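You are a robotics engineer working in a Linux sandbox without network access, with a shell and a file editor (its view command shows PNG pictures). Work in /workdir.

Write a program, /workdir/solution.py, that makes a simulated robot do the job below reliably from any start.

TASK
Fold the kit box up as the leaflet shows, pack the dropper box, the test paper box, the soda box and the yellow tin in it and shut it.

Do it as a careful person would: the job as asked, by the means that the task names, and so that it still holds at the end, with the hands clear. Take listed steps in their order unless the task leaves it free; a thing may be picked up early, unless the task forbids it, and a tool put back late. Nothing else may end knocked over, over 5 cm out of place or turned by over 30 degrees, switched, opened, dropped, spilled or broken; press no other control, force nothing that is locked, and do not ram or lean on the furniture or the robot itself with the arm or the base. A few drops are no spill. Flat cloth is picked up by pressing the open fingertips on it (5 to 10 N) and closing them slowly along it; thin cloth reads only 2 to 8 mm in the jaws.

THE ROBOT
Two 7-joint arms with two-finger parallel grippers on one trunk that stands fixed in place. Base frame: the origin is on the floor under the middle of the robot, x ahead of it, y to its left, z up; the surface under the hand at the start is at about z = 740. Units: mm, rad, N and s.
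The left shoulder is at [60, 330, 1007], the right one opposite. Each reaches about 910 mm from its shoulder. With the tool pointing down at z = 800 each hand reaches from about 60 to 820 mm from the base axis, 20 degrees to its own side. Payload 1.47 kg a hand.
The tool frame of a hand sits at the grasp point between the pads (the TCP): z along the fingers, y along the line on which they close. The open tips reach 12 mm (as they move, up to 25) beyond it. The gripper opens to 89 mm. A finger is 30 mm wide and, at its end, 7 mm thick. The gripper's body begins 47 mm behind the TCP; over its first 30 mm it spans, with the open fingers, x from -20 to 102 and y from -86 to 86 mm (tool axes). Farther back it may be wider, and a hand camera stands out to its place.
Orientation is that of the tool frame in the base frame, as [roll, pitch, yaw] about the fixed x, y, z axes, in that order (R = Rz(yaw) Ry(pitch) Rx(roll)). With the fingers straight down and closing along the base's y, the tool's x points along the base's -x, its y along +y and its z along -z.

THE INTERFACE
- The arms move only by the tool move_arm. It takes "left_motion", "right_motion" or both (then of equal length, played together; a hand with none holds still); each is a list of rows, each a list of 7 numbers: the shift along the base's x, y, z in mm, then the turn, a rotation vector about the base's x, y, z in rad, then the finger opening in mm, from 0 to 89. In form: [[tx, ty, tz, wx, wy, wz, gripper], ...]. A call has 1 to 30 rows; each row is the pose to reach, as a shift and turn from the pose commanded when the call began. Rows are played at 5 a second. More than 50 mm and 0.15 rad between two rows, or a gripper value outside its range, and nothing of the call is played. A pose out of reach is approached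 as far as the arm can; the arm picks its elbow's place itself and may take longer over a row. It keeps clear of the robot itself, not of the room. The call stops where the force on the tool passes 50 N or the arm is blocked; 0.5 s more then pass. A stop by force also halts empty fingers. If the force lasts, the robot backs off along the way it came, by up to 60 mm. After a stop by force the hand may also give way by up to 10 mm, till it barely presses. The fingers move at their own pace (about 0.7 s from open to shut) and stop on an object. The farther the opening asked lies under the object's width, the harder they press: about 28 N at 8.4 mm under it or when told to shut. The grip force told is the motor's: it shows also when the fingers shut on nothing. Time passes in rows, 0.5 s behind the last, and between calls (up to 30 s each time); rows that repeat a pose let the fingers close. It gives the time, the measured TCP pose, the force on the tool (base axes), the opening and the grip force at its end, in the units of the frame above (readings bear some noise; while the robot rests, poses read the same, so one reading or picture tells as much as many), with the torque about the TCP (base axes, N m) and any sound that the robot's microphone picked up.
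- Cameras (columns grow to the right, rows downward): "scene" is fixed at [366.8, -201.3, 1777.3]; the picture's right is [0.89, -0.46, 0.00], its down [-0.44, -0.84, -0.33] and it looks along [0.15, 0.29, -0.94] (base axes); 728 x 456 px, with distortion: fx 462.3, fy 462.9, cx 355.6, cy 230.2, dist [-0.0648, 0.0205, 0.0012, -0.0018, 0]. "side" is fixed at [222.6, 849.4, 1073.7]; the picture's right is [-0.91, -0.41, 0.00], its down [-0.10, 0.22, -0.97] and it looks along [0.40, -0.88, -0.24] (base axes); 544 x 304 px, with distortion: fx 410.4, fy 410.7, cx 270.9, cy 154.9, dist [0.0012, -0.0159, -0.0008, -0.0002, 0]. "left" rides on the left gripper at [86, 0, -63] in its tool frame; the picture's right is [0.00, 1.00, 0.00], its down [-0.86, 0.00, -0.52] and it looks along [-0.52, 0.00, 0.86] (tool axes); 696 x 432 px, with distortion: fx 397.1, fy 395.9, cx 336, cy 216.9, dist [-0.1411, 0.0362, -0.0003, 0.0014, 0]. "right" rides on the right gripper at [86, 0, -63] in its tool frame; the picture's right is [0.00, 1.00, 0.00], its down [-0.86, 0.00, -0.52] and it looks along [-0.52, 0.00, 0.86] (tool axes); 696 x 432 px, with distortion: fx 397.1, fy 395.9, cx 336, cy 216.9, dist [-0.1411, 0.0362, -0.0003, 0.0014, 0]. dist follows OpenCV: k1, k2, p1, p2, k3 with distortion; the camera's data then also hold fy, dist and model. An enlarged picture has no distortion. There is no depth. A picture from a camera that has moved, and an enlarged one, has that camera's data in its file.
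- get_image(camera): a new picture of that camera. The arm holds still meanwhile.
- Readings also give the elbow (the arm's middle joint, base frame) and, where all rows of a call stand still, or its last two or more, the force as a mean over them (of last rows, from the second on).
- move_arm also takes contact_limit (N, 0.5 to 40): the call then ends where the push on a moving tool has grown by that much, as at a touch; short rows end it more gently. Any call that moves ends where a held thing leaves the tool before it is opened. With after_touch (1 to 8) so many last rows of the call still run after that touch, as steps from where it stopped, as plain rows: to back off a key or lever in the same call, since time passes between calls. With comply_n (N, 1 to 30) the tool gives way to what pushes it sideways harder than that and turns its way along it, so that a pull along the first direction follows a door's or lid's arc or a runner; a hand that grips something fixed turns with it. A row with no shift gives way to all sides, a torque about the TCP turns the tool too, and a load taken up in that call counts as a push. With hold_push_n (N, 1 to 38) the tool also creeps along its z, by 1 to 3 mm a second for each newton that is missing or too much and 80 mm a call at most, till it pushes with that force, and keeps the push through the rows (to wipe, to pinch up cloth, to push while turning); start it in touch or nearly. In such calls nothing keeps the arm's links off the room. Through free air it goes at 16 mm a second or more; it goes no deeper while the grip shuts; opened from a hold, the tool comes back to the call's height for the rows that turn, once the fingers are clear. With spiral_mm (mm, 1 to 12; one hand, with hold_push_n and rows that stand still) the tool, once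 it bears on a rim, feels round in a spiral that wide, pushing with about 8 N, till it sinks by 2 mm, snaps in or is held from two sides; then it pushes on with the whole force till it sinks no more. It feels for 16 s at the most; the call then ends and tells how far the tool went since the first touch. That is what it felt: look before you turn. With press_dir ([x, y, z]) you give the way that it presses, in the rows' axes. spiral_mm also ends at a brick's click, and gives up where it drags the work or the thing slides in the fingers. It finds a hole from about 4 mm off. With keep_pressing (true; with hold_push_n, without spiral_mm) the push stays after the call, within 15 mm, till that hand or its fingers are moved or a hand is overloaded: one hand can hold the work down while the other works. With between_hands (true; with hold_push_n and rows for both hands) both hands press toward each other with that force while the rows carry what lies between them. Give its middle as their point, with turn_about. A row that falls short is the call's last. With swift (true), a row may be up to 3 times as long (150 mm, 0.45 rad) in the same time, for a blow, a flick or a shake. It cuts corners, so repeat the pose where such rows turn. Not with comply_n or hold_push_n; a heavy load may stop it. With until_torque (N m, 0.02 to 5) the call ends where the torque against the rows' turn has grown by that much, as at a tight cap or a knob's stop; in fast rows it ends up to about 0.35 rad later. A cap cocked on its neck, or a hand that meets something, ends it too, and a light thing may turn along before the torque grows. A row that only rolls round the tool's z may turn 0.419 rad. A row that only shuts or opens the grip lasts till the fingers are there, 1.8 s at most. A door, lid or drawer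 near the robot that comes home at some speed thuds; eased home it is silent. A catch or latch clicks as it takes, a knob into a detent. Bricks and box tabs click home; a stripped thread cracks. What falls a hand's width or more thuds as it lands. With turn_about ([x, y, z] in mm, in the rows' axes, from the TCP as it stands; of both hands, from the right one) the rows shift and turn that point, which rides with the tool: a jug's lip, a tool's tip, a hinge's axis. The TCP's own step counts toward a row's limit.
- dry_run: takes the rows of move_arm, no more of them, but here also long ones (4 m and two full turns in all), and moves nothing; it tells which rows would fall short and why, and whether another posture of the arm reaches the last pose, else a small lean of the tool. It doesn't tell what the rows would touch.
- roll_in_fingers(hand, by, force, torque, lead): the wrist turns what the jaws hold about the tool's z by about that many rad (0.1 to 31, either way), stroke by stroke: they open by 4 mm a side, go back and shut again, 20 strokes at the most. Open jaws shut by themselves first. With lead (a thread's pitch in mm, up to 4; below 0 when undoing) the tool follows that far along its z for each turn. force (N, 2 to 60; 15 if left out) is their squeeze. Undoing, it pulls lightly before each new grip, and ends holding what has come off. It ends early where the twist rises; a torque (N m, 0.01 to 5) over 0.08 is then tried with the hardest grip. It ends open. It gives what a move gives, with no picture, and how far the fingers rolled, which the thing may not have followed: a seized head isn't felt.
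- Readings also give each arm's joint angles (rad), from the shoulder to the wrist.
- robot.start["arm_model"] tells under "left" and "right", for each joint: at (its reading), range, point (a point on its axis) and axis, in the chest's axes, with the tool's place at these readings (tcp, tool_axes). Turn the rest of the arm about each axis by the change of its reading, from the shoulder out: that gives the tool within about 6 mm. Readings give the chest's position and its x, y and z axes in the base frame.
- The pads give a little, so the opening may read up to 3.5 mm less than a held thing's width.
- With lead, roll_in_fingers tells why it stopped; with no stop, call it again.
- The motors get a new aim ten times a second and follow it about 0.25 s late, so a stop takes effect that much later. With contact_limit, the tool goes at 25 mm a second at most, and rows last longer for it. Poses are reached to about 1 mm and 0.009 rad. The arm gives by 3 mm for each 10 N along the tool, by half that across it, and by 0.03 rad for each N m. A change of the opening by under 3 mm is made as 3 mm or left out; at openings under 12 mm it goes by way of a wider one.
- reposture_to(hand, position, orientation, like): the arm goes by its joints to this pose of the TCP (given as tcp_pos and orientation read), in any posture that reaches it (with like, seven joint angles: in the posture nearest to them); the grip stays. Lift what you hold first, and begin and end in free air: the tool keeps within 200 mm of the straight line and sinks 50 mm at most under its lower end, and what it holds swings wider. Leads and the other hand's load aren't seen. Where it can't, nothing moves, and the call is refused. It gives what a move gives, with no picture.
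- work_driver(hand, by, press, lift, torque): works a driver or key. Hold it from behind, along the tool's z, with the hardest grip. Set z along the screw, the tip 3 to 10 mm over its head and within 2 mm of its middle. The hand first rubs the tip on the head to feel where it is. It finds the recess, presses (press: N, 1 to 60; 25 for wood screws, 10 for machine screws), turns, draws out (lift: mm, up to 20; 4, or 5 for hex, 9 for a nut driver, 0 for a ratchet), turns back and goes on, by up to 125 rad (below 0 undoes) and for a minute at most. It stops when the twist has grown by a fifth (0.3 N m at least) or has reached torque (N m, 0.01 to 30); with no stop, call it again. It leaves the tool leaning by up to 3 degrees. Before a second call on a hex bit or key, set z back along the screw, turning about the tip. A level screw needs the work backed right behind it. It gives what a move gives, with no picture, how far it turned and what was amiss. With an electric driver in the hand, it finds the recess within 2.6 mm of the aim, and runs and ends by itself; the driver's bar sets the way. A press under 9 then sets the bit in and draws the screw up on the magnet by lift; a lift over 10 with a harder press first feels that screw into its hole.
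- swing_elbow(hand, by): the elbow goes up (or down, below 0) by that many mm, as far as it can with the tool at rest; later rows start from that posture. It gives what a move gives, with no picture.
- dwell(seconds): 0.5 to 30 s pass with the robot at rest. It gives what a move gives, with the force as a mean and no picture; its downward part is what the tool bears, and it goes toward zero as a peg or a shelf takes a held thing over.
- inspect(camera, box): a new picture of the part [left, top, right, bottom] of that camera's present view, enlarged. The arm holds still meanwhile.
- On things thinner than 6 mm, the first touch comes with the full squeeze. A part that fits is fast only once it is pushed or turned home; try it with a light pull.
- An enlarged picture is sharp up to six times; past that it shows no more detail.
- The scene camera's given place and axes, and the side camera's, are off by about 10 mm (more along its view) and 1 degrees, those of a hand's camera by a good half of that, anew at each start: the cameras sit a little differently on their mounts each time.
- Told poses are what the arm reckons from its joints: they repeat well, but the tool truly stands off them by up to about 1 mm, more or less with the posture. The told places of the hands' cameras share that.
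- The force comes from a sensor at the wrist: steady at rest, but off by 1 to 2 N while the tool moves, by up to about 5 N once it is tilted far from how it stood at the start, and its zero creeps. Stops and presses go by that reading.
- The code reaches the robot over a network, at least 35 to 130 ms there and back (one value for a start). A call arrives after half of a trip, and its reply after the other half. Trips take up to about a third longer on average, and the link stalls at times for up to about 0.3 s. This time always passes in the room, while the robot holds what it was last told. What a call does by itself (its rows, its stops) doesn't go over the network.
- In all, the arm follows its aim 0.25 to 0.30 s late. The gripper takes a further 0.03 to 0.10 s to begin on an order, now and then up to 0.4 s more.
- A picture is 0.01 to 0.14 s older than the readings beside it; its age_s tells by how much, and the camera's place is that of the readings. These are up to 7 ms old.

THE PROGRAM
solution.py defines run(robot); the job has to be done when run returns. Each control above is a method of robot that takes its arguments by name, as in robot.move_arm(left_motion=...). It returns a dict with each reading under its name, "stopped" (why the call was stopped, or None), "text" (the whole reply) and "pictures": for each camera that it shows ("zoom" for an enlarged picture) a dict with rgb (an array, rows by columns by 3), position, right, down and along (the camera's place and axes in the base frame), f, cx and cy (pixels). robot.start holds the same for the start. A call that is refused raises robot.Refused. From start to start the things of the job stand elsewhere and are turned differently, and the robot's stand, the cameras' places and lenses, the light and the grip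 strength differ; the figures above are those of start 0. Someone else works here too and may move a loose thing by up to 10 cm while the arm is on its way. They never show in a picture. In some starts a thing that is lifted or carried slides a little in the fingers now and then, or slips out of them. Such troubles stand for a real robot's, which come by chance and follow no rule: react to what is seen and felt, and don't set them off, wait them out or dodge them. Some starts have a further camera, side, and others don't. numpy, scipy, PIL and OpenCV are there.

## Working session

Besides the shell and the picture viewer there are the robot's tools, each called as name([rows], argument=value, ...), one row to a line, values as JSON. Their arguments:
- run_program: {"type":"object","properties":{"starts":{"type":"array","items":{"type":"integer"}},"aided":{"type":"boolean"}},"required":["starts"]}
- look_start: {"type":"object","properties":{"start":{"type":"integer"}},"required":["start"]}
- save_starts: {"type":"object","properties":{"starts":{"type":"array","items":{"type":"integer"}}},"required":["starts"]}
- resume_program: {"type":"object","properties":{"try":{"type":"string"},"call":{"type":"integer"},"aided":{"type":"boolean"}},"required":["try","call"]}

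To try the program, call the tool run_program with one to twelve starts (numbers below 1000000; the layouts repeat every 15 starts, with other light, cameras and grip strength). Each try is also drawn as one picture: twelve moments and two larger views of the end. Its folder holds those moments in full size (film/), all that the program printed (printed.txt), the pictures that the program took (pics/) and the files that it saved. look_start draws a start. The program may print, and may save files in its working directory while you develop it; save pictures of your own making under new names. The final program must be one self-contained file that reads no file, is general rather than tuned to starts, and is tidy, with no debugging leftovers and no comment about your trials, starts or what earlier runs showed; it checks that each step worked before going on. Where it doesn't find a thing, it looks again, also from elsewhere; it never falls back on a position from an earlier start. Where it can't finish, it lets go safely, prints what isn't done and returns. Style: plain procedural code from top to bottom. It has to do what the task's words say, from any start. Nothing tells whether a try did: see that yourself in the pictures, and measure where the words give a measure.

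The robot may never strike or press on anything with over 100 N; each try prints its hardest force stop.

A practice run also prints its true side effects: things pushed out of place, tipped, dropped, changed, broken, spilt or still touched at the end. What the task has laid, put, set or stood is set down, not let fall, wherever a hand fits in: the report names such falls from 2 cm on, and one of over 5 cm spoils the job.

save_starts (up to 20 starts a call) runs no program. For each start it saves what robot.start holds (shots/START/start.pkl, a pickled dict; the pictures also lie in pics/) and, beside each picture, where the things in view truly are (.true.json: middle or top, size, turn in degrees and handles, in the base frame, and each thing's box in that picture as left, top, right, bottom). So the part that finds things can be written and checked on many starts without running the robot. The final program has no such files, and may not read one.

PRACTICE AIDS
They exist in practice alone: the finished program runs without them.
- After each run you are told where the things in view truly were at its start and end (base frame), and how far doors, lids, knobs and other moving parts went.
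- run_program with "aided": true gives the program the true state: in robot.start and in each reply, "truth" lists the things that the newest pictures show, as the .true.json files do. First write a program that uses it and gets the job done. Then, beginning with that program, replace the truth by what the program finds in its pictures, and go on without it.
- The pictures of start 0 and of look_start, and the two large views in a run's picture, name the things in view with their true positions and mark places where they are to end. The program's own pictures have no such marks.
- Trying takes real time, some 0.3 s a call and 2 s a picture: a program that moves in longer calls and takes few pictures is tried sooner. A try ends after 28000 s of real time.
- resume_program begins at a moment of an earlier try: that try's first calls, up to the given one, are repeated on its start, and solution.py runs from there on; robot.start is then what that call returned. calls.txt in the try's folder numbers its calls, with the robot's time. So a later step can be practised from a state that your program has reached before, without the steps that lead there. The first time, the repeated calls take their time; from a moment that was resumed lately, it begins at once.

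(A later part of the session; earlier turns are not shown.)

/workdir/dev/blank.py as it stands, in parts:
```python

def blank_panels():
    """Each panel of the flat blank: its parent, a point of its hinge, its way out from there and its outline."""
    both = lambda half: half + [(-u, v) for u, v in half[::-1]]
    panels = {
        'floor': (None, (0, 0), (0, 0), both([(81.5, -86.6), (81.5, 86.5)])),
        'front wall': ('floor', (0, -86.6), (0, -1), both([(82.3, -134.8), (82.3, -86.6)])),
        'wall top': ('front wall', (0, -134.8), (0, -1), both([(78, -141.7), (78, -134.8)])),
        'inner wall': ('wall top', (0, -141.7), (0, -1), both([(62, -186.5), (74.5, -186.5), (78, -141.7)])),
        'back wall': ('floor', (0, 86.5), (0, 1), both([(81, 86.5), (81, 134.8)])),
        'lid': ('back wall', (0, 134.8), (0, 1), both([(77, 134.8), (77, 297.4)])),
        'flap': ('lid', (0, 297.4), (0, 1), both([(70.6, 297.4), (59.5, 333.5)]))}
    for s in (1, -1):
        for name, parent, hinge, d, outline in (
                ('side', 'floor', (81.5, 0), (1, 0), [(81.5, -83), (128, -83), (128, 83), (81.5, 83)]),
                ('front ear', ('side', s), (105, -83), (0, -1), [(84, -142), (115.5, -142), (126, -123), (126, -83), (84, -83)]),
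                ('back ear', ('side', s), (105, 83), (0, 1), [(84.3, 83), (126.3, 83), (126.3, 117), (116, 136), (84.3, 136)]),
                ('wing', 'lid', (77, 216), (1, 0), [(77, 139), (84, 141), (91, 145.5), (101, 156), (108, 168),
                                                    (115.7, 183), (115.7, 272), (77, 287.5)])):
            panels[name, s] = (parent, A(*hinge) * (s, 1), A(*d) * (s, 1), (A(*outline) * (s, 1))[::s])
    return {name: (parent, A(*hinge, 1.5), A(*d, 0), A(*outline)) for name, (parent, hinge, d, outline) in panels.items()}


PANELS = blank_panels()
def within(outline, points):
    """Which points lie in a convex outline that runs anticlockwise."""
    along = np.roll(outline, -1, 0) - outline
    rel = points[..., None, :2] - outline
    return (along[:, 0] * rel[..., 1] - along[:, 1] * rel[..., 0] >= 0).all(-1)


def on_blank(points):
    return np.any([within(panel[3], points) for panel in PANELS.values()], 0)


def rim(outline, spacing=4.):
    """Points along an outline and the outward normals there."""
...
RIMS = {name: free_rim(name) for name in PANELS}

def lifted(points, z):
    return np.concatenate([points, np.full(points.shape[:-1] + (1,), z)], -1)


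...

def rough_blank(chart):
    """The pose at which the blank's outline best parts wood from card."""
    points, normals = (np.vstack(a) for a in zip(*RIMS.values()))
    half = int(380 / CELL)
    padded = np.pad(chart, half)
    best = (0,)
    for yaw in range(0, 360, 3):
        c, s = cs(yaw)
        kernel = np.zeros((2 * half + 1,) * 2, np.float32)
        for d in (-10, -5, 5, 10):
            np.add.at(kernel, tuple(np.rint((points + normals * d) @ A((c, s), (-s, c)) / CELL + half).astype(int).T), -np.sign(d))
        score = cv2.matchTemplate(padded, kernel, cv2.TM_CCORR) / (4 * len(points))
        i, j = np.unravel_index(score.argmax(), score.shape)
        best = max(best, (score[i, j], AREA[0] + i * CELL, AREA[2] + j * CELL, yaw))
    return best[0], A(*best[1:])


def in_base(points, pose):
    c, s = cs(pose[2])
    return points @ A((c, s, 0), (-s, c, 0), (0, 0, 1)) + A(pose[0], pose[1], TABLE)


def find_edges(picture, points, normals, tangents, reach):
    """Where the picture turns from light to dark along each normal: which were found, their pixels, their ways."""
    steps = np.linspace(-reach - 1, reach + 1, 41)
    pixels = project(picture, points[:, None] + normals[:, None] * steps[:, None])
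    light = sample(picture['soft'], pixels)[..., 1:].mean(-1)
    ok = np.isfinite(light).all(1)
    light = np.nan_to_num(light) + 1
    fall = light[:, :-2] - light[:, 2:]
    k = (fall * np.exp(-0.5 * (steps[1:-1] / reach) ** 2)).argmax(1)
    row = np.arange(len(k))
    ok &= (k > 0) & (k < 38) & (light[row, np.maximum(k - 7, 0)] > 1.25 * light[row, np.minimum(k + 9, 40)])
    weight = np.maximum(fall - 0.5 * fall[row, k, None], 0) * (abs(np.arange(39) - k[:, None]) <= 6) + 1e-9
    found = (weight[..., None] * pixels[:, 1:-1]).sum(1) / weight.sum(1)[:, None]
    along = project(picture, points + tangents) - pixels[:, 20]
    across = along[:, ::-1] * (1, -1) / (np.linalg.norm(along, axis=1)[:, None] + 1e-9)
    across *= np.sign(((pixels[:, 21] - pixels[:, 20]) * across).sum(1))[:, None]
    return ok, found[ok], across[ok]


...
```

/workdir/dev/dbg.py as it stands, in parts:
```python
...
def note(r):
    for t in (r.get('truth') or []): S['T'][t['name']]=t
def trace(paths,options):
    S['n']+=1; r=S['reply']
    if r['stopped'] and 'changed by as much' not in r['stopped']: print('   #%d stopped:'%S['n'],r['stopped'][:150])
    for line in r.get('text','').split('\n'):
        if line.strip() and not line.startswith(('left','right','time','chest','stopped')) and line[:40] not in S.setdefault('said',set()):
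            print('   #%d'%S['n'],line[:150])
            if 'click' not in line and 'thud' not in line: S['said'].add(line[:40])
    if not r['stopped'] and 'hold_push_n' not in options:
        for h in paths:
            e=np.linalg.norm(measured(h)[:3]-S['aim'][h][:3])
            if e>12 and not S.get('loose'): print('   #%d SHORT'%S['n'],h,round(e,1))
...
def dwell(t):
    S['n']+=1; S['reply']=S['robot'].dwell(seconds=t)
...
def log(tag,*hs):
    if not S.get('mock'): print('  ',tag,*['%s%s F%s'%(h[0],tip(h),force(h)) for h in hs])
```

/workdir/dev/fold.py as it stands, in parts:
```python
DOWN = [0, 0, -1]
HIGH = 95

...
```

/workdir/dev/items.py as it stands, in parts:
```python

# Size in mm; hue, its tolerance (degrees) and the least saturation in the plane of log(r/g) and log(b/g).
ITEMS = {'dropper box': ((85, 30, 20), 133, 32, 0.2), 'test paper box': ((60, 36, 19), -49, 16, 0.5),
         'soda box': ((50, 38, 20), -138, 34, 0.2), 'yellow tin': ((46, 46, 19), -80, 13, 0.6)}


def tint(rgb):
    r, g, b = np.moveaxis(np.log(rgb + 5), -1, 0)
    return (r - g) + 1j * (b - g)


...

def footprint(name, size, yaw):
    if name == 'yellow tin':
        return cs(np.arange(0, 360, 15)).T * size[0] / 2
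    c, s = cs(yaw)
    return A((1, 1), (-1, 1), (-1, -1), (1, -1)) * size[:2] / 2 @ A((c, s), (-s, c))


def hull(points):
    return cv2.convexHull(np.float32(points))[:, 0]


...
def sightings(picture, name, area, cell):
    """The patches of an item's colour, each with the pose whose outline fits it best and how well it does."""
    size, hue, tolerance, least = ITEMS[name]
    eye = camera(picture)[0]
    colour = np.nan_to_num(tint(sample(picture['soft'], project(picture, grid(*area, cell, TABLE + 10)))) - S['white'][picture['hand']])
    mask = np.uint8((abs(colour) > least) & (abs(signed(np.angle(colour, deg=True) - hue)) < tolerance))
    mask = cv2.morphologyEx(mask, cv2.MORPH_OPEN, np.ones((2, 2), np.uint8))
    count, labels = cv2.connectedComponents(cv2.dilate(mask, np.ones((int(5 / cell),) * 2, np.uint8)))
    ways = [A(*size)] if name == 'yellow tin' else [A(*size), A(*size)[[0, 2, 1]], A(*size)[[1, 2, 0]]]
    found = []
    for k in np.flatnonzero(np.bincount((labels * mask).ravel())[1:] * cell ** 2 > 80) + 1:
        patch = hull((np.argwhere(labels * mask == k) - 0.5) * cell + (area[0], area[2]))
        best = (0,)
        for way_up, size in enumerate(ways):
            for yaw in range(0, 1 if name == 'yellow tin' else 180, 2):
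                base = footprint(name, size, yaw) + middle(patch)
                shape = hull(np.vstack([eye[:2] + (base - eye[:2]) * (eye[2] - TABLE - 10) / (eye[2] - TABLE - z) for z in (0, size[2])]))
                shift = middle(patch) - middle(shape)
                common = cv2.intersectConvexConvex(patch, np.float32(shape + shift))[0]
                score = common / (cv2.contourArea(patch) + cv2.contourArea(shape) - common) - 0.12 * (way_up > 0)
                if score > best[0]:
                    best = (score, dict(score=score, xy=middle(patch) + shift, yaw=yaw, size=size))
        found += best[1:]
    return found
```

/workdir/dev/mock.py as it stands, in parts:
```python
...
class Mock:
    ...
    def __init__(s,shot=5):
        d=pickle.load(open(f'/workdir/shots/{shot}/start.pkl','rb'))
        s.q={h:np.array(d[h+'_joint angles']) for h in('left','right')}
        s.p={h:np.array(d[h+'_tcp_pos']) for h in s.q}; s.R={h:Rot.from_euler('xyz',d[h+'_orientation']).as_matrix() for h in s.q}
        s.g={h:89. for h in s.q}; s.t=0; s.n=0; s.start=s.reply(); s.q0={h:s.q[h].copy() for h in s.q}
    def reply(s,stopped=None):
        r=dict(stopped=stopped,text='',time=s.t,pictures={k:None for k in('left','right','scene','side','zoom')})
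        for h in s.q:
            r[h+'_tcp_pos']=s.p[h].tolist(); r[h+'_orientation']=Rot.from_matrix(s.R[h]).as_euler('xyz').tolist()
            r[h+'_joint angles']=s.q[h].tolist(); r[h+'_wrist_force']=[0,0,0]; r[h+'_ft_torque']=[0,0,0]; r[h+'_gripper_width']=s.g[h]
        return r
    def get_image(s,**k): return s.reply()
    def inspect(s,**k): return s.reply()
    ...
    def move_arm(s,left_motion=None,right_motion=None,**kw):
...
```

```bash
cd /workdir/dev && cat > core.py <<'E'
import re

import cv2
import numpy as np
from scipy.spatial.transform import Rotation

TABLE = 740.
SIDE = {'left': 1, 'right': -1}
AREA, CELL = (240, 960, -620, 620), 4.
DOWN = [0, 0, -1]
HIGH = 95

S = {}


class Trouble(Exception):
    """A step went wrong and may be tried again."""


class Unfinished(Exception):
    """The job can't go on."""


def A(*values):
    return np.array(values, float)


def unit(v):
    return np.asarray(v, float) / np.linalg.norm(v)


def cs(degrees):
    return A(np.cos(np.radians(degrees)), np.sin(np.radians(degrees)))


def signed(degrees):
    return (degrees + 180) % 360 - 180


def lifted(points, z):
    return np.concatenate([points, np.full(points.shape[:-1] + (1,), z)], -1)


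def frame(pose):
    """The box's axes: u across it and away from the robot, v toward the lid, z up."""
    c, s = cs(pose[2])
    return A(A(c, s, 0) * S['mirror'], (-s, c, 0), (0, 0, 1))


def in_base(points, pose):
    return points @ frame(pose) + A(pose[0], pose[1], TABLE)


def in_box(points, pose):
    return (points - A(pose[0], pose[1], TABLE)) @ frame(pose).T


def way(u, v, z=0):
    return A(u, v, z) @ frame(S['pose'])


# A hand's pose: x, y, z of the TCP; the heading of its camera's side; its lean along x and y; the opening.

def tip_length(opening):
    return np.sqrt(55 ** 2 - (opening / 2 - 9) ** 2) - 29.9


def lean_turn(lean):
    n = np.linalg.norm(lean)
    return Rotation.from_rotvec(A(-lean[1], lean[0], 0) * (np.arctan(n) / n if n > 1e-9 else 0)).as_matrix()


def axes(q):
    c, s = cs(q[3])
    return lean_turn(q[4:6]) @ A((c, s, 0), (s, -c, 0), (0, 0, -1))


def tips_at(x, y, height, heading, lean, opening):
    q = A(x, y, TABLE + height, heading, *lean, opening)
    q[:3] -= axes(q)[:, 2] * tip_length(opening)
    return q


def at(u, v, z, heading, lean=(0, 0), opening=0):
    """The pose with the fingertips at a place of the box; heading and lean are in the box's axes too."""
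    d = way(*cs(heading))
    return tips_at(*in_base(A(u, v, z), S['pose'])[:2], z, np.degrees(np.arctan2(d[1], d[0])), way(*lean)[:2], opening)


def shifted(hand, shift, opening=None):
    q = S['aim'][hand].copy()
    q[:3] += shift
    q[6] = q[6] if opening is None else opening
    return q


def measured(hand):
    turn = Rotation.from_euler('xyz', S['reply'][hand + '_orientation']).as_matrix()
    lean = turn[:2, 2] / turn[2, 2]
    x = lean_turn(lean).T @ turn[:, 0]
    aim = S['aim'][hand]
    return A(*S['reply'][hand + '_tcp_pos'], aim[3] + signed(np.degrees(np.arctan2(x[1], x[0])) - aim[3]), *lean, aim[6])


def rebase(hand):
    S['aim'][hand] = measured(hand)


def width(hand):
    return S['reply'][hand + '_gripper_width']


def tip(hand):
    q = measured(hand)
    return in_box(q[:3] + axes(q)[:, 2] * tip_length(width(hand)), S['pose'])


def force(hand):
    return frame(S['pose']) @ S['reply'][hand + '_wrist_force']


def move(paths, step=45., turn=8., rest=0, **options):
    """Takes one or both hands through poses; tells whether a touch ended it."""
    hands = list(paths)
    rows = [A(*[S['aim'][h] for h in hands])]
    for k in range(max(map(len, paths.values()))):
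        goal = A(*[paths[h][min(k, len(paths[h]) - 1)] for h in hands])
        for q, now, h in zip(goal, rows[-1], hands):
            middle = 180 + 158 * SIDE[h]
            if abs(q[3] - now[3]) > 1e-6:
                q[3] = middle + signed(q[3] - middle)
        d = goal - rows[-1]
        turns = np.hypot(d[:, 3], np.degrees(np.linalg.norm(d[:, 4:6], axis=1)))
        count = max(1, *np.linalg.norm(d[:, :3], axis=1) / step, *turns / turn)
        rows += list(np.linspace(rows[-1], goal, int(np.ceil(count - 1e-6)) + 1)[1:])
    rows = A(*rows[1:], *[rows[-1]] * rest)
    for first in range(0, len(rows), 30):
        motion = {}
        for h, part in zip(hands, rows[first:first + 30].swapaxes(0, 1)):
            start = S['aim'][h]
            motion[h + '_motion'] = [np.r_[q[:3] - start[:3], Rotation.from_matrix(axes(q) @ axes(start).T).as_rotvec(),
                                           np.clip(q[6], 0, 89)].tolist() for q in part]
        S['reply'] = S['robot'].move_arm(**motion, **options)
        S['clicks'] += str(S['reply'].get('heard')).count('click')
        stop = S['reply']['stopped']
        row = re.search(r'row (\d+)', stop or '')
        last = min(first + (int(row.group(1)) if row else 30), len(rows)) - 1
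        S['aim'].update(zip(hands, rows[last].copy()))
        D.trace(paths, options)
        if stop:
            for h in hands:
                rebase(h)
            if 'changed by as much' in stop:
                return True
            if 'held thing' not in stop or S['carrying']:
                raise Trouble(stop)
            return move(dict(zip(hands, rows[min(last + 1, len(rows) - 1):].swapaxes(0, 1))), step, turn, **options)
    return False


def wait(seconds):
    S['reply'] = S['robot'].dwell(seconds=seconds)


def begin(robot):
    S.clear()
    S.update(robot=robot, reply=robot.start, aim={}, mirror=1, pose=np.zeros(3), clicks=0, carrying=None, holding=None,
             mount={hand: np.zeros(6) for hand in SIDE}, white={}, items={}, angle={})
    for hand, side in SIDE.items():
        heading = 180 + side * (150 + np.degrees(robot.start[hand + '_joint angles'][6]))
        S['aim'][hand] = A(0, 0, 0, heading, 0, 0, width(hand))
        rebase(hand)
E
cat > see.py <<'E'


# Pictures

def prepare(picture, hand):
    picture = dict(picture, hand=hand, opening=width(hand))
    picture['soft'] = cv2.GaussianBlur(np.asarray(picture['rgb'], np.float32), (0, 0), 0.7)
    return picture


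def look(hand, part=None):
    if part is None:
        reply = S['robot'].get_image(camera=hand)
    else:
        reply = S['robot'].inspect(camera=hand, box=[int(p) for p in part])
    D.note(reply)
    return prepare(reply['pictures'][hand if part is None else 'zoom'], hand)


def camera(picture, sway=0):
    """The camera's place and axes, corrected for the way it sits on its mount."""
    mount = S['mount'][picture['hand']] + sway
    told = A(picture['right'], picture['down'], picture['along'])
    return picture['position'] + mount[:3] @ told, Rotation.from_rotvec(np.radians(mount[3:])).as_matrix() @ told


def project(picture, points, sway=0):
    centre, turn = camera(picture, sway)
    x, y, z = np.moveaxis((points - centre) @ turn.T, -1, 0)
    x, y = x / np.maximum(z, 1e-3), y / np.maximum(z, 1e-3)
    k1, k2, p1, p2, k3 = picture.get('dist', [0] * 5)
    r2 = np.minimum(x * x + y * y, 2)
    scale = 1 + k1 * r2 + k2 * r2 ** 2 + k3 * r2 ** 3
    x, y = x * scale + 2 * p1 * x * y + p2 * (r2 + 2 * x * x), y * scale + p1 * (r2 + 2 * y * y) + 2 * p2 * x * y
    return np.stack([picture['f'] * x + picture['cx'], picture.get('fy', picture['f']) * y + picture['cy']], -1)


def sample(picture, pixels):
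    """The colours at a 2D array of pixels, NaN outside the picture."""
    x, y = np.clip(np.moveaxis(pixels, -1, 0), -9, 9999).astype(np.float32)
    return cv2.remap(picture['soft'], x, y, cv2.INTER_LINEAR, borderMode=cv2.BORDER_CONSTANT, borderValue=[np.nan] * 4)


def grid(area, cell, height):
    x, y = np.meshgrid(np.arange(area[0], area[1], cell), np.arange(area[2], area[3], cell), indexing='ij')
    return lifted(np.dstack([x, y]).astype(float), TABLE + height)


def tint(rgb):
    """Colour without brightness, as log(r/g) + i log(b/g)."""
    r, g, b = np.moveaxis(np.log(rgb + 5), -1, 0)
    return (r - g) + 1j * (b - g)


def learn_white(picture):
    blue = picture['soft'][..., 2]
    bright = tint(picture['soft'][blue >= np.percentile(blue, 90)])
    S['white'][picture['hand']] = np.median(bright.real) + 1j * np.median(bright.imag)


def wood_map(pictures):
    """The table from above: -1 for wood, 1 for anything else, 0 where nothing is seen."""
    total = 0
    for picture in pictures:
        rgb = sample(picture, project(picture, grid(AREA, CELL, 2)))
        colour = tint(rgb) - S['white'][picture['hand']]
        seen = np.nan_to_num(rgb[..., 0]) > 0.45 * np.median(picture['soft'][..., 0])
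        total = total + np.where(seen, np.clip((0.24 - colour.real + colour.imag) / 0.05, -1, 1), 0)
    return np.clip(total, -1, 1).astype(np.float32)


def find_edges(picture, points, normals, tangents, reach):
    """Where the picture turns from light to dark along each normal: which were found, their pixels, their ways."""
    steps = np.linspace(-reach - 1, reach + 1, 41)
    pixels = project(picture, points[:, None] + normals[:, None] * steps[:, None])
    light = sample(picture, pixels)[..., 1:].mean(-1)
    ok = np.isfinite(light).all(1)
    light = np.nan_to_num(light) + 1
    fall = light[:, :-2] - light[:, 2:]
    k = (fall * np.exp(-0.5 * (steps[1:-1] / reach) ** 2)).argmax(1)
    row = np.arange(len(k))
    ok &= (k > 0) & (k < 38) & (light[row, np.maximum(k - 7, 0)] > 1.25 * light[row, np.minimum(k + 9, 40)])
    weight = np.maximum(fall - 0.5 * fall[row, k, None], 0) * (abs(np.arange(39) - k[:, None]) <= 6) + 1e-9
    found = (weight[..., None] * pixels[:, 1:-1]).sum(1) / weight.sum(1)[:, None]
    along = project(picture, points + tangents) - pixels[:, 20]
    across = along[:, ::-1] * (1, -1) / (np.linalg.norm(along, axis=1)[:, None] + 1e-9)
    across *= np.sign(((pixels[:, 21] - pixels[:, 20]) * across).sum(1))[:, None]
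    return ok, found[ok], across[ok]


def settle(misses, x, prior, spread, scale):
    """Least squares that heeds a prior and plays down strays."""
    for _ in range(3):
        miss = misses(x)
        slope = np.column_stack([(misses(x + 0.01 * e) - miss) / 0.01 for e in np.eye(len(x))])
        weight = 1 / (1 + (miss / scale) ** 2)
        normal = slope.T @ (slope * weight[:, None]) + np.diag(spread ** -2.)
        x = x - np.linalg.solve(normal, slope.T @ (weight * miss) + (x - prior) / spread ** 2)
    return x, misses(x)
E
python - <<'E'
s=open('blank.py').read()
head=s[:s.index('def lifted')].replace("\n\ndef blank_panels","\n\n# The blank\n\ndef blank_panels")
open('blank.py','w').write(head+'''def rough_blank(chart):
    """The pose at which the blank's outline best parts wood from card."""
    points, normals = (np.vstack(a) for a in zip(*RIMS.values()))
    half = int(380 / CELL)
    padded = np.pad(chart, half)
    best = (0, 0, 0, 0)
    for yaw in range(0, 360, 3):
        c, s = cs(yaw)
        kernel = np.zeros((2 * half + 1,) * 2, np.float32)
        for d in (-10, -5, 5, 10):
            cells = np.rint((points + normals * d) @ A((c, s), (-s, c)) / CELL + half).astype(int)
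            np.add.at(kernel, tuple(cells.T), -np.sign(d))
        score = cv2.matchTemplate(padded, kernel, cv2.TM_CCORR) / (4 * len(points))
        i, j = np.unravel_index(score.argmax(), score.shape)
        best = max(best, (score[i, j], AREA[0] + i * CELL, AREA[2] + j * CELL, yaw))
    return best[0], A(*best[1:])


def finger_edges(picture):
    """The outlines of the open fingers in the base frame: points, normals into the fingers, tangents."""
    rows = []
    for s in (1, -1):
        for start, end, count, normal in (((14.85, 3, 0), (14.85, 5.5, 0), 5, (-1, 0, 0)),
                                          ((11, -1, 0.45), (-10, -1, 0.45), 8, (0, 1, 0)),
                                          ((-14.3, -1, -5), (-14.3, -1, -20), 8, (0, 1, 0)),
                                          ((14.85, 6.1, -2), (14.85, 6.1, -10), 5, (0, -1, 0))):
            for p in np.linspace(start, end, count) + (0, picture['opening'] / 2, tip_length(picture['opening'])):
                rows.append(A(p, normal, unit(A(*end) - start)) * (1, s, 1))
    points, normals, tangents = np.moveaxis(A(*rows), 1, 0)
    c, s = cs(31.13)
    turn = A((0, -c, -s), (1, 0, 0), (0, -s, c)) @ A(picture['right'], picture['down'], picture['along'])
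    return (points - (86.15, 0, -62.95)) @ turn + picture['position'], normals @ turn, tangents @ turn


def blank_edges(picture, names, pose, reach):
    points, normals = (np.vstack([RIMS[name][k] for name in names]) for k in (0, 1))
    points, normals = lifted(points, 3.), lifted(normals, 0.) @ frame(pose)
    ok, found, across = find_edges(picture, in_base(points, pose), normals, np.cross(normals, DOWN), reach)
    return points[ok], found, across


def calibrate(pictures, pose):
    """Fits the blank's pose and the way the hand cameras sit to the blank's rim and to the fingers."""
    spread = np.r_[50, 50, 20, np.tile([5, 5, 12, 0.6, 0.6, 0.6], 2), np.tile([0.2, 0.15, 0.15, 0.1], len(pictures))]
    x = prior = np.r_[pose, np.zeros(12), np.tile([0.4, 0, 0, 0], len(pictures))]

    def misses(x):
        S['mount'] = {'left': x[3:9], 'right': x[9:15]}
        out = [((project(picture, points) - found) * across).sum(1) for picture, points, found, across in tips]
        for picture, (points, found, across), own in zip(pictures, rims, x[15:].reshape(-1, 4)):
            out.append(((project(picture, in_base(points, x), np.r_[0, 0, 0, own[1:]]) - found) * across).sum(1) + own[0])
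        return np.concatenate(out)
    for reach, finger_reach in ((20, 0), (14, 0), (9, 0), (5, 4), (4, 2), (3, 1)):
        rims, tips = [blank_edges(picture, PANELS, x, reach) for picture in pictures], []
        for picture in pictures * (finger_reach > 0):
            points, normals, tangents = finger_edges(picture)
            ok, found, across = find_edges(picture, points, normals, tangents, finger_reach)
            tips.append((picture, points[ok], found, across))
        x, miss = settle(misses, x, prior, spread, 0.3 + 0.15 * reach + 0.5 * finger_reach)
    return np.mean(abs(miss) < 1.2), x[:3]


def fit_pose(pictures, pose, names, reaches):
    """Fits the rims of flat panels; gives the number of edge points that agree, and the pose."""
    def misses(x):
        return np.concatenate([((project(picture, in_base(points, x)) - found) * across).sum(1) + 0.4
                               for picture, (points, found, across) in zip(pictures, rims)])
    x = pose
    for reach in reaches:
        rims = [blank_edges(picture, names, x, reach) for picture in pictures]
        x, miss = settle(misses, x, pose, A(5, 5, 2), 0.5 + 0.3 * reach)
    return np.sum(abs(miss) < 2.5), x
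''')
s=open('items.py').read()
s=s[:s.index('def tint')]+s[s.index('def footprint'):]
s=s.replace("\n\n# Size in mm","\n\n# The things to pack\n\n# Size in mm")
s=s.replace("tint(sample(picture['soft'], project(picture, grid(*area, cell, TABLE + 10))))","tint(sample(picture, project(picture, grid(area, cell, 10))))")
open('items.py','w').write(s)
E
cat > plan.py <<'E'


# Taking stock

def view(x, y, height, heading, lean):
    """The pose with the hand's camera at a place."""
    q = A(x, y, TABLE + height, heading, *cs(heading) * lean, 89)
    q[:3] -= axes(q) @ A(86, 0, -63)
    return q


VIEWS = ((590, 190, 520, 0, -0.6), (570, 300, 380, 90, 0), (560, 330, 470, 30, -0.6), (640, 230, 340, 60, -0.6))


def overview(x, y, height, heading, lean):
    for hand in SIDE:
        rise(hand, 250)
    move({hand: [view(x, y * side, height, heading * side, lean)] for hand, side in SIDE.items()}, rest=3)
    return [look(hand) for hand in SIDE]


def spot_items(pictures, names):
    """Notes the best sighting of each item in the present views, enlarging them while an item is unsure."""
    height, breadth = pictures[0]['soft'].shape[:2]
    parts = [A(i, j, i + 0.44, j + 0.44) * (breadth, height, breadth, height) for j in (0.28, 0, 0.56) for i in (0, 0.28, 0.56)]
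    for part in [None] + parts:
        for picture in pictures:
            unsure = [name for name in names if S['items'].get(name, {'score': 0})['score'] < SURE]
            if unsure and part is not None:
                picture = look(picture['hand'], part)
            for name in unsure:
                seen = sightings(picture, name, AREA, 1.2) + [S['items'].get(name, {'score': 0})]
                S['items'][name] = max(seen, key=lambda item: item['score'])
    return all(S['items'][name]['score'] >= SURE for name in names)


def search(name):
    S['items'].pop(name, None)
    for place in VIEWS:
        if spot_items(overview(*place), [name]):
            return
    if S['items'][name]['score'] < 0.5:
        raise Unfinished("the %s can't be seen" % name)


def survey():
    """Finds the blank and the items, learns how the cameras sit and charts the table."""
    pictures = [prepare(S['robot'].start['pictures'][hand], hand) for hand in SIDE if hand in S['robot'].start['pictures']]
    for k, place in enumerate(VIEWS):
        pictures += overview(*place)
        if k == 0:
            for picture in pictures[-2:]:
                learn_white(picture)
        chart = wood_map(pictures[-2 * k - 2:])
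        score, pose = rough_blank(chart)
        S['mirror'] = 1 if cs(pose[2])[0] > 0 else -1
        agree, S['pose'] = calibrate(pictures, pose) if score > 0.25 else (0, pose)
        D.say('survey', k, score, agree, S['mount']['left'], S['mount']['right'])
        if spot_items(pictures[-2:], ITEMS) and k > 0 and agree > 0.8:
            break
    if agree <= 0.8:
        raise Unfinished("the kit box can't be seen")
    for name, item in S['items'].items():
        if item['score'] < 0.5:
            raise Unfinished("the %s can't be seen" % name)
    S['F'], S['L'] = ('right', 'left')[::S['mirror']]
    chart_table(wood_map(pictures[-2 * k - 2:]))


def distances(mask):
    """How far each cell of the chart lies from the mask; below zero inside it."""
    away, into = (cv2.distanceTransform(np.uint8(m), cv2.DIST_L2, 5) for m in (~mask, mask))
    return np.minimum(away, 999) * CELL - np.minimum(into, 999) * CELL


def read(chart, points):
    cells = np.rint((points[..., :2] - (AREA[0], AREA[2])) / CELL).astype(int)
    return chart[np.clip(cells[..., 0], 0, chart.shape[0] - 1), np.clip(cells[..., 1], 0, chart.shape[1] - 1)]


def from_blank(*poses):
    cells = grid(AREA, CELL, 0)
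    return distances(np.any([on_blank(in_box(cells, pose)) for pose in poses], 0))


def item_rim(name, item):
    return rim(footprint(name, item['size'], item['yaw']), 10)[0] + item['xy']


def from_items(names):
    cells = grid(AREA, CELL, 0)
    items = [within(footprint(n, S['items'][n]['size'], S['items'][n]['yaw']) + S['items'][n]['xy'], cells) for n in names]
    return distances(np.any(items + [np.zeros(cells.shape[:2], bool)], 0))


def chart_table(chart):
    """Notes the table's near edge, and the distances from its rim and from what stands on it or beside it."""
    cells = grid(AREA, CELL, 0)
    ours = (from_blank(S['pose']) < 10) | (from_items(ITEMS) < 25)
    wood = cv2.morphologyEx(np.uint8(chart < -0.5), cv2.MORPH_OPEN, np.ones((5, 5), np.uint8))
    labels = cv2.connectedComponents(wood | ours)[1] * wood
    wood = labels == np.bincount(labels.ravel())[1:].argmax() + 1
    top = within(hull(cells[wood][:, :2]), cells)
    S['edge'] = np.median([cells[top[:, j], j, 0].min() for j in np.flatnonzero(wood.any(0))]) - CELL / 2
    other = cv2.morphologyEx(np.uint8((chart > 0) & ~ours), cv2.MORPH_OPEN, np.ones((5, 5), np.uint8)) > 0
    other = (other | ~top) & (cells[..., 0] > S['edge'] + 12)
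    S['from other'], S['from rim'] = distances(other), distances(other | ~top)
    D.chart(chart)


def shoulder(hand):
    return A(60, 330 * SIDE[hand])


def work_place():
    """A pose for the blank, square to the table's edge and in reach of both hands, that disturbs the fewest items."""
    yaw = S['pose'][2] + signed(90 - 90 * S['mirror'] - S['pose'][2])
    outline = lifted(np.vstack([points for points, _ in RIMS.values()]), 0.)
    best = (np.inf,)
    for x in S['edge'] + A(143, 150, 158, 166, 174):
        for y in (np.arange(-48, 49, 8) - 73) * S['mirror']:
            pose = A(x, y, yaw)
            path = np.vstack([in_base(outline, p) for p in np.linspace(S['pose'], pose, 5)])[:, :2]
            stretch = max(np.linalg.norm(in_base(A(u, v, 0), pose)[:2] - shoulder(S[hand]))
                          for hand, u, v in (('F', 132, -35), ('L', 128, 176), ('L', 122, 245)))
            crowd = 55 - read(S['from other'], in_base(outline, pose)).min()
            blocking = sum(np.linalg.norm(item_rim(*item)[:, None] - path, axis=2).min() < CLEAR for item in S['items'].items())
            cost = (20 * max(stretch - 708, 0) + 4 * max(crowd, 0) + 50 * blocking
                    + abs(x - S['edge'] - 152) + 0.4 * abs(y + 73 * S['mirror']))
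            best = min(best, (cost, *pose))
    return A(*best[1:])
E
cat > pick.py <<'E'


# Handling the items

def rise(hand, height):
    if tip(hand)[2] < height - 5:
        move({hand: [shifted(hand, A(0, 0, height - tip(hand)[2]))]})


def reaching(hand, xy, height, heading, opening, pitch=0):
    """An upright pose over a place, leaning toward the shoulder as far as it takes to get there."""
    back = shoulder(hand) - xy
    lean = cs(heading) * pitch
    short = np.linalg.norm(back) - np.sqrt(726 ** 2 - height ** 2) + 14
    return tips_at(*xy, height, heading, lean + unit(back) * max(short / 230 - lean @ unit(back), 0), opening)


def travel(hand, xy, height, heading, opening, pitch=0):
    """Goes to a place, over everything on the way."""
    q = S['aim'][hand]
    path = lifted(np.linspace(q[:2], xy, 30), TABLE)
    over = 240 if S['angle'].get('back wall') and near_lid(path).min() < 125 else 0
    level = max(over, height)
    rise(hand, level)
    level = max(level, min(tip(hand)[2], 240))
    move({hand: [reaching(hand, xy, z, heading, opening, pitch) for z in (level, height)]}, step=36, rest=2)


def near_lid(points):
    u, v = np.moveaxis(in_box(points, S['pose'])[..., :2], -1, 0)
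    return np.hypot(np.maximum(abs(u) - 80, 0), np.maximum(abs(v - 210) - 60, 0))


def stand_by(hand):
    place = A(440, 420 * SIDE[hand])
    if np.linalg.norm(S['aim'][hand][:2] - place) > 60:
        travel(hand, place, 250, 60 * SIDE[hand], 89)


def grasp(name):
    """How awkward the best way to take an item is, and the hand and heading for it."""
    item = S['items'][name]
    hand = 'left' if item['xy'][1] > 0 else 'right'
    others = from_items(set(ITEMS) - {name})
    best = (np.inf,)
    for heading in np.arange(0, 360, 15) if name == 'yellow tin' else item['yaw'] + A(0, 180):
        x, y = cs(heading), cs(heading + 90)
        fingers = item['xy'] + A(*[x * a + y * b * (item['size'][1] / 2 + 13) for a in (-15, 0, 15) for b in (1, -1)])
        lens = item['xy'] + x * 100
        lean = reaching(hand, item['xy'], 0, heading, 0)[4:6]
        cost = (8 * max(10 - read(others, fingers).min(), 0) + 3 * max(12 - read(S['from other'], fingers).min(), 0)
                + max(30 - read(S['from other'], lens), 0) + 6 * max(40 - abs(signed(heading - 180 + 22 * SIDE[hand])), 0)
                + 100 * abs(lean @ y) + 100 * max(lean @ x, 0) + 0.05 * abs(signed(heading)))
        if S['angle'].get('back wall'):
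            cost += 5 * max(45 - near_lid(A(*lens, TABLE)), 0)
        best = min(best, (cost, hand, heading))
    return best


def close_look(hand, name, xy):
    seen = sightings(look(hand), name, (xy[0] - 190, xy[0] + 190, xy[1] - 190, xy[1] + 190), 0.8)
    return max(seen + [{'score': 0}], key=lambda item: item['score'])


def pick(name):
    """Takes an item and lifts it clear of the others. Gives the hand and the pitch with which it holds it."""
    height = 80
    for _ in range(8):
        _, hand, heading = grasp(name)
        stand_by('left' if hand == 'right' else 'right')
        was = S['items'][name]
        if np.linalg.norm(S['aim'][hand][:2] - was['xy']) > 130:
            travel(hand, was['xy'], 140, heading, 89)
        travel(hand, was['xy'], height, heading, 89)
        item = close_look(hand, name, was['xy'])
        D.item(name, item, hand, heading)
        if item['score'] < 0.5 or item['score'] < SURE and height > 80:
            if height > 80:
                search(name)
            height = 280 - height
            continue
        S['items'][name] = item
        turn = 0 if name == 'yellow tin' else signed(2 * (item['yaw'] - heading)) / 2
        if item['score'] < SURE or height > 80 or np.linalg.norm(item['xy'] - was['xy']) > 20 or abs(turn) > 20:
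            height = 80 if item['score'] >= SURE else 200
            continue
        heading, across, top = heading + turn, item['size'][1], item['size'][2]
        lean = reaching(hand, item['xy'], 30, heading, 0)[4:6]
        floor = 3 * on_blank(in_box(A(*item['xy'], TABLE), S['pose']))
        low = max(floor + top - 14, floor + 3 + abs(lean @ cs(heading)) * 15 + abs(lean @ cs(heading + 90)) * (across / 2 + 12))
        pose = lambda z, opening: tips_at(*(item['xy'] + lean * (z - floor - top / 2)), z, heading, lean, opening)
        move({hand: [pose(top + 30, across + 16), pose(top + 12, across + 16)]}, step=20, rest=2)
        if move({hand: [pose(low, across + 16)]}, step=4, contact_limit=6):
            rise(hand, 80)
            continue
        move({hand: [pose(low, across - 9)]}, rest=3)
        D.say('grip', name, width(hand), low, lean)
        if -5 < width(hand) - across < 2.5:
            S['carrying'] = name
            S['grip'] = hand, heading, lean @ cs(heading), low - floor, width(hand)
            return
        move({hand: [pose(low, across + 16)] * 3 + [pose(80, across + 16)]}, step=20)
    raise Trouble("the %s can't be taken" % name)


def put(name, xy, yaw, floor, level):
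    """Carries the held item at a level, feels it down on a floor and lets go."""
    hand, heading, pitch, low, held = S['grip']
    opening = S['aim'][hand][6]
    if yaw is not None:
        heading = signed(2 * yaw) / 2
    move({hand: [shifted(hand, A(0, 0, 20))]}, step=10)
    travel(hand, xy, level, heading, opening, pitch)
    if width(hand) < held - 4:
        raise Trouble('the %s has slipped' % name)
    pose = lambda z, opening: reaching(hand, xy + cs(heading) * pitch * (z - floor - 10), z, heading, opening, pitch)
    move({hand: [pose(level, opening), pose(floor + low + 30, opening)]}, step=20, rest=2)
    touched = move({hand: [pose(floor + low - 4, opening)]}, step=2.5, contact_limit=4)
    D.say('put', name, touched, tip(hand), low, width(hand))
    move({hand: [shifted(hand, 0, held + 10)]}, rest=3)
    S['carrying'] = None
    S['items'][name].update(xy=xy, yaw=heading)
    rise(hand, 100)
    move({hand: [shifted(hand, 0, 89)]}, rest=3)
    item = close_look(hand, name, xy)
    D.item(name, item, hand, heading)
    if item['score'] >= SURE:
        S['items'][name] = item
    return item['score'] >= SURE and np.linalg.norm(item['xy'] - xy) < 8


def parking(name, swept):
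    """The nearest free place for an item, and its yaw there."""
    item = S['items'][name]
    hand = S['grip'][0]
    others = from_items(set(ITEMS) - {name})
    spots = grid(AREA, 2 * CELL, 0)[..., :2].reshape(-1, 2)
    best = (np.inf,)
    for yaw in (0, 45, 88, 135):
        outline = spots[:, None] + rim(footprint(name, item['size'], yaw), 10)[0]
        lack = lambda chart, wanted: np.maximum(wanted - read(chart, outline).min(1), 0)
        cost = (30 * lack(swept, CLEAR + 6) + 30 * lack(S['from rim'], 6) + 2 * lack(S['from other'], 35) + 6 * lack(others, 28)
                + 3 * np.maximum(np.linalg.norm(spots - shoulder(hand), axis=1) - 700, 0)
                + 0.3 * np.linalg.norm(spots - item['xy'], axis=1) + 0.1 * abs(signed(2 * yaw) / 2 - signed(S['grip'][1])))
        best = min(best, (cost.min(), *spots[cost.argmin()], yaw))
    D.say('park', name, best)
    return A(*best[1:3]), best[3]


def make_room(goal):
    """Sets aside the items that lie where the blank has to pass. Tells whether the way was already free."""
    swept = from_blank(*np.linspace(S['pose'], goal, 6))
    blocking = [name for name, item in S['items'].items() if read(swept, item_rim(name, item)).min() < CLEAR - 5]
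    if blocking:
        name = min(blocking, key=grasp)
        pick(name)
        put(name, *parking(name, swept), 0, 45)
    return not blocking
E
sed -i "s/^HIGH = 95/HIGH = 95\nSURE = 0.84\nCLEAR = 30/" core.py
```

```text
(no output)
```

```bash
cd /workdir; ls; ls dev
```

```text
dev
pics
runs
shots
solution.py
start0
v
blank.py
core.py
dbg.py
e1.py
e2.py
e3.py
e4.py
fold.py
fold_028.py
geo.py
gm.py
items.py
kin.py
lay.py
lib0.py
mock.py
mont.py
mounts.pkl
off.py
pick.py
plan.py
rect.py
s1.py
see.py
t1.py
t2.py
t3.py
t4.py
t5.py
t6.py
t7.py
top.py
x1.py
x2.py
x3.py
```

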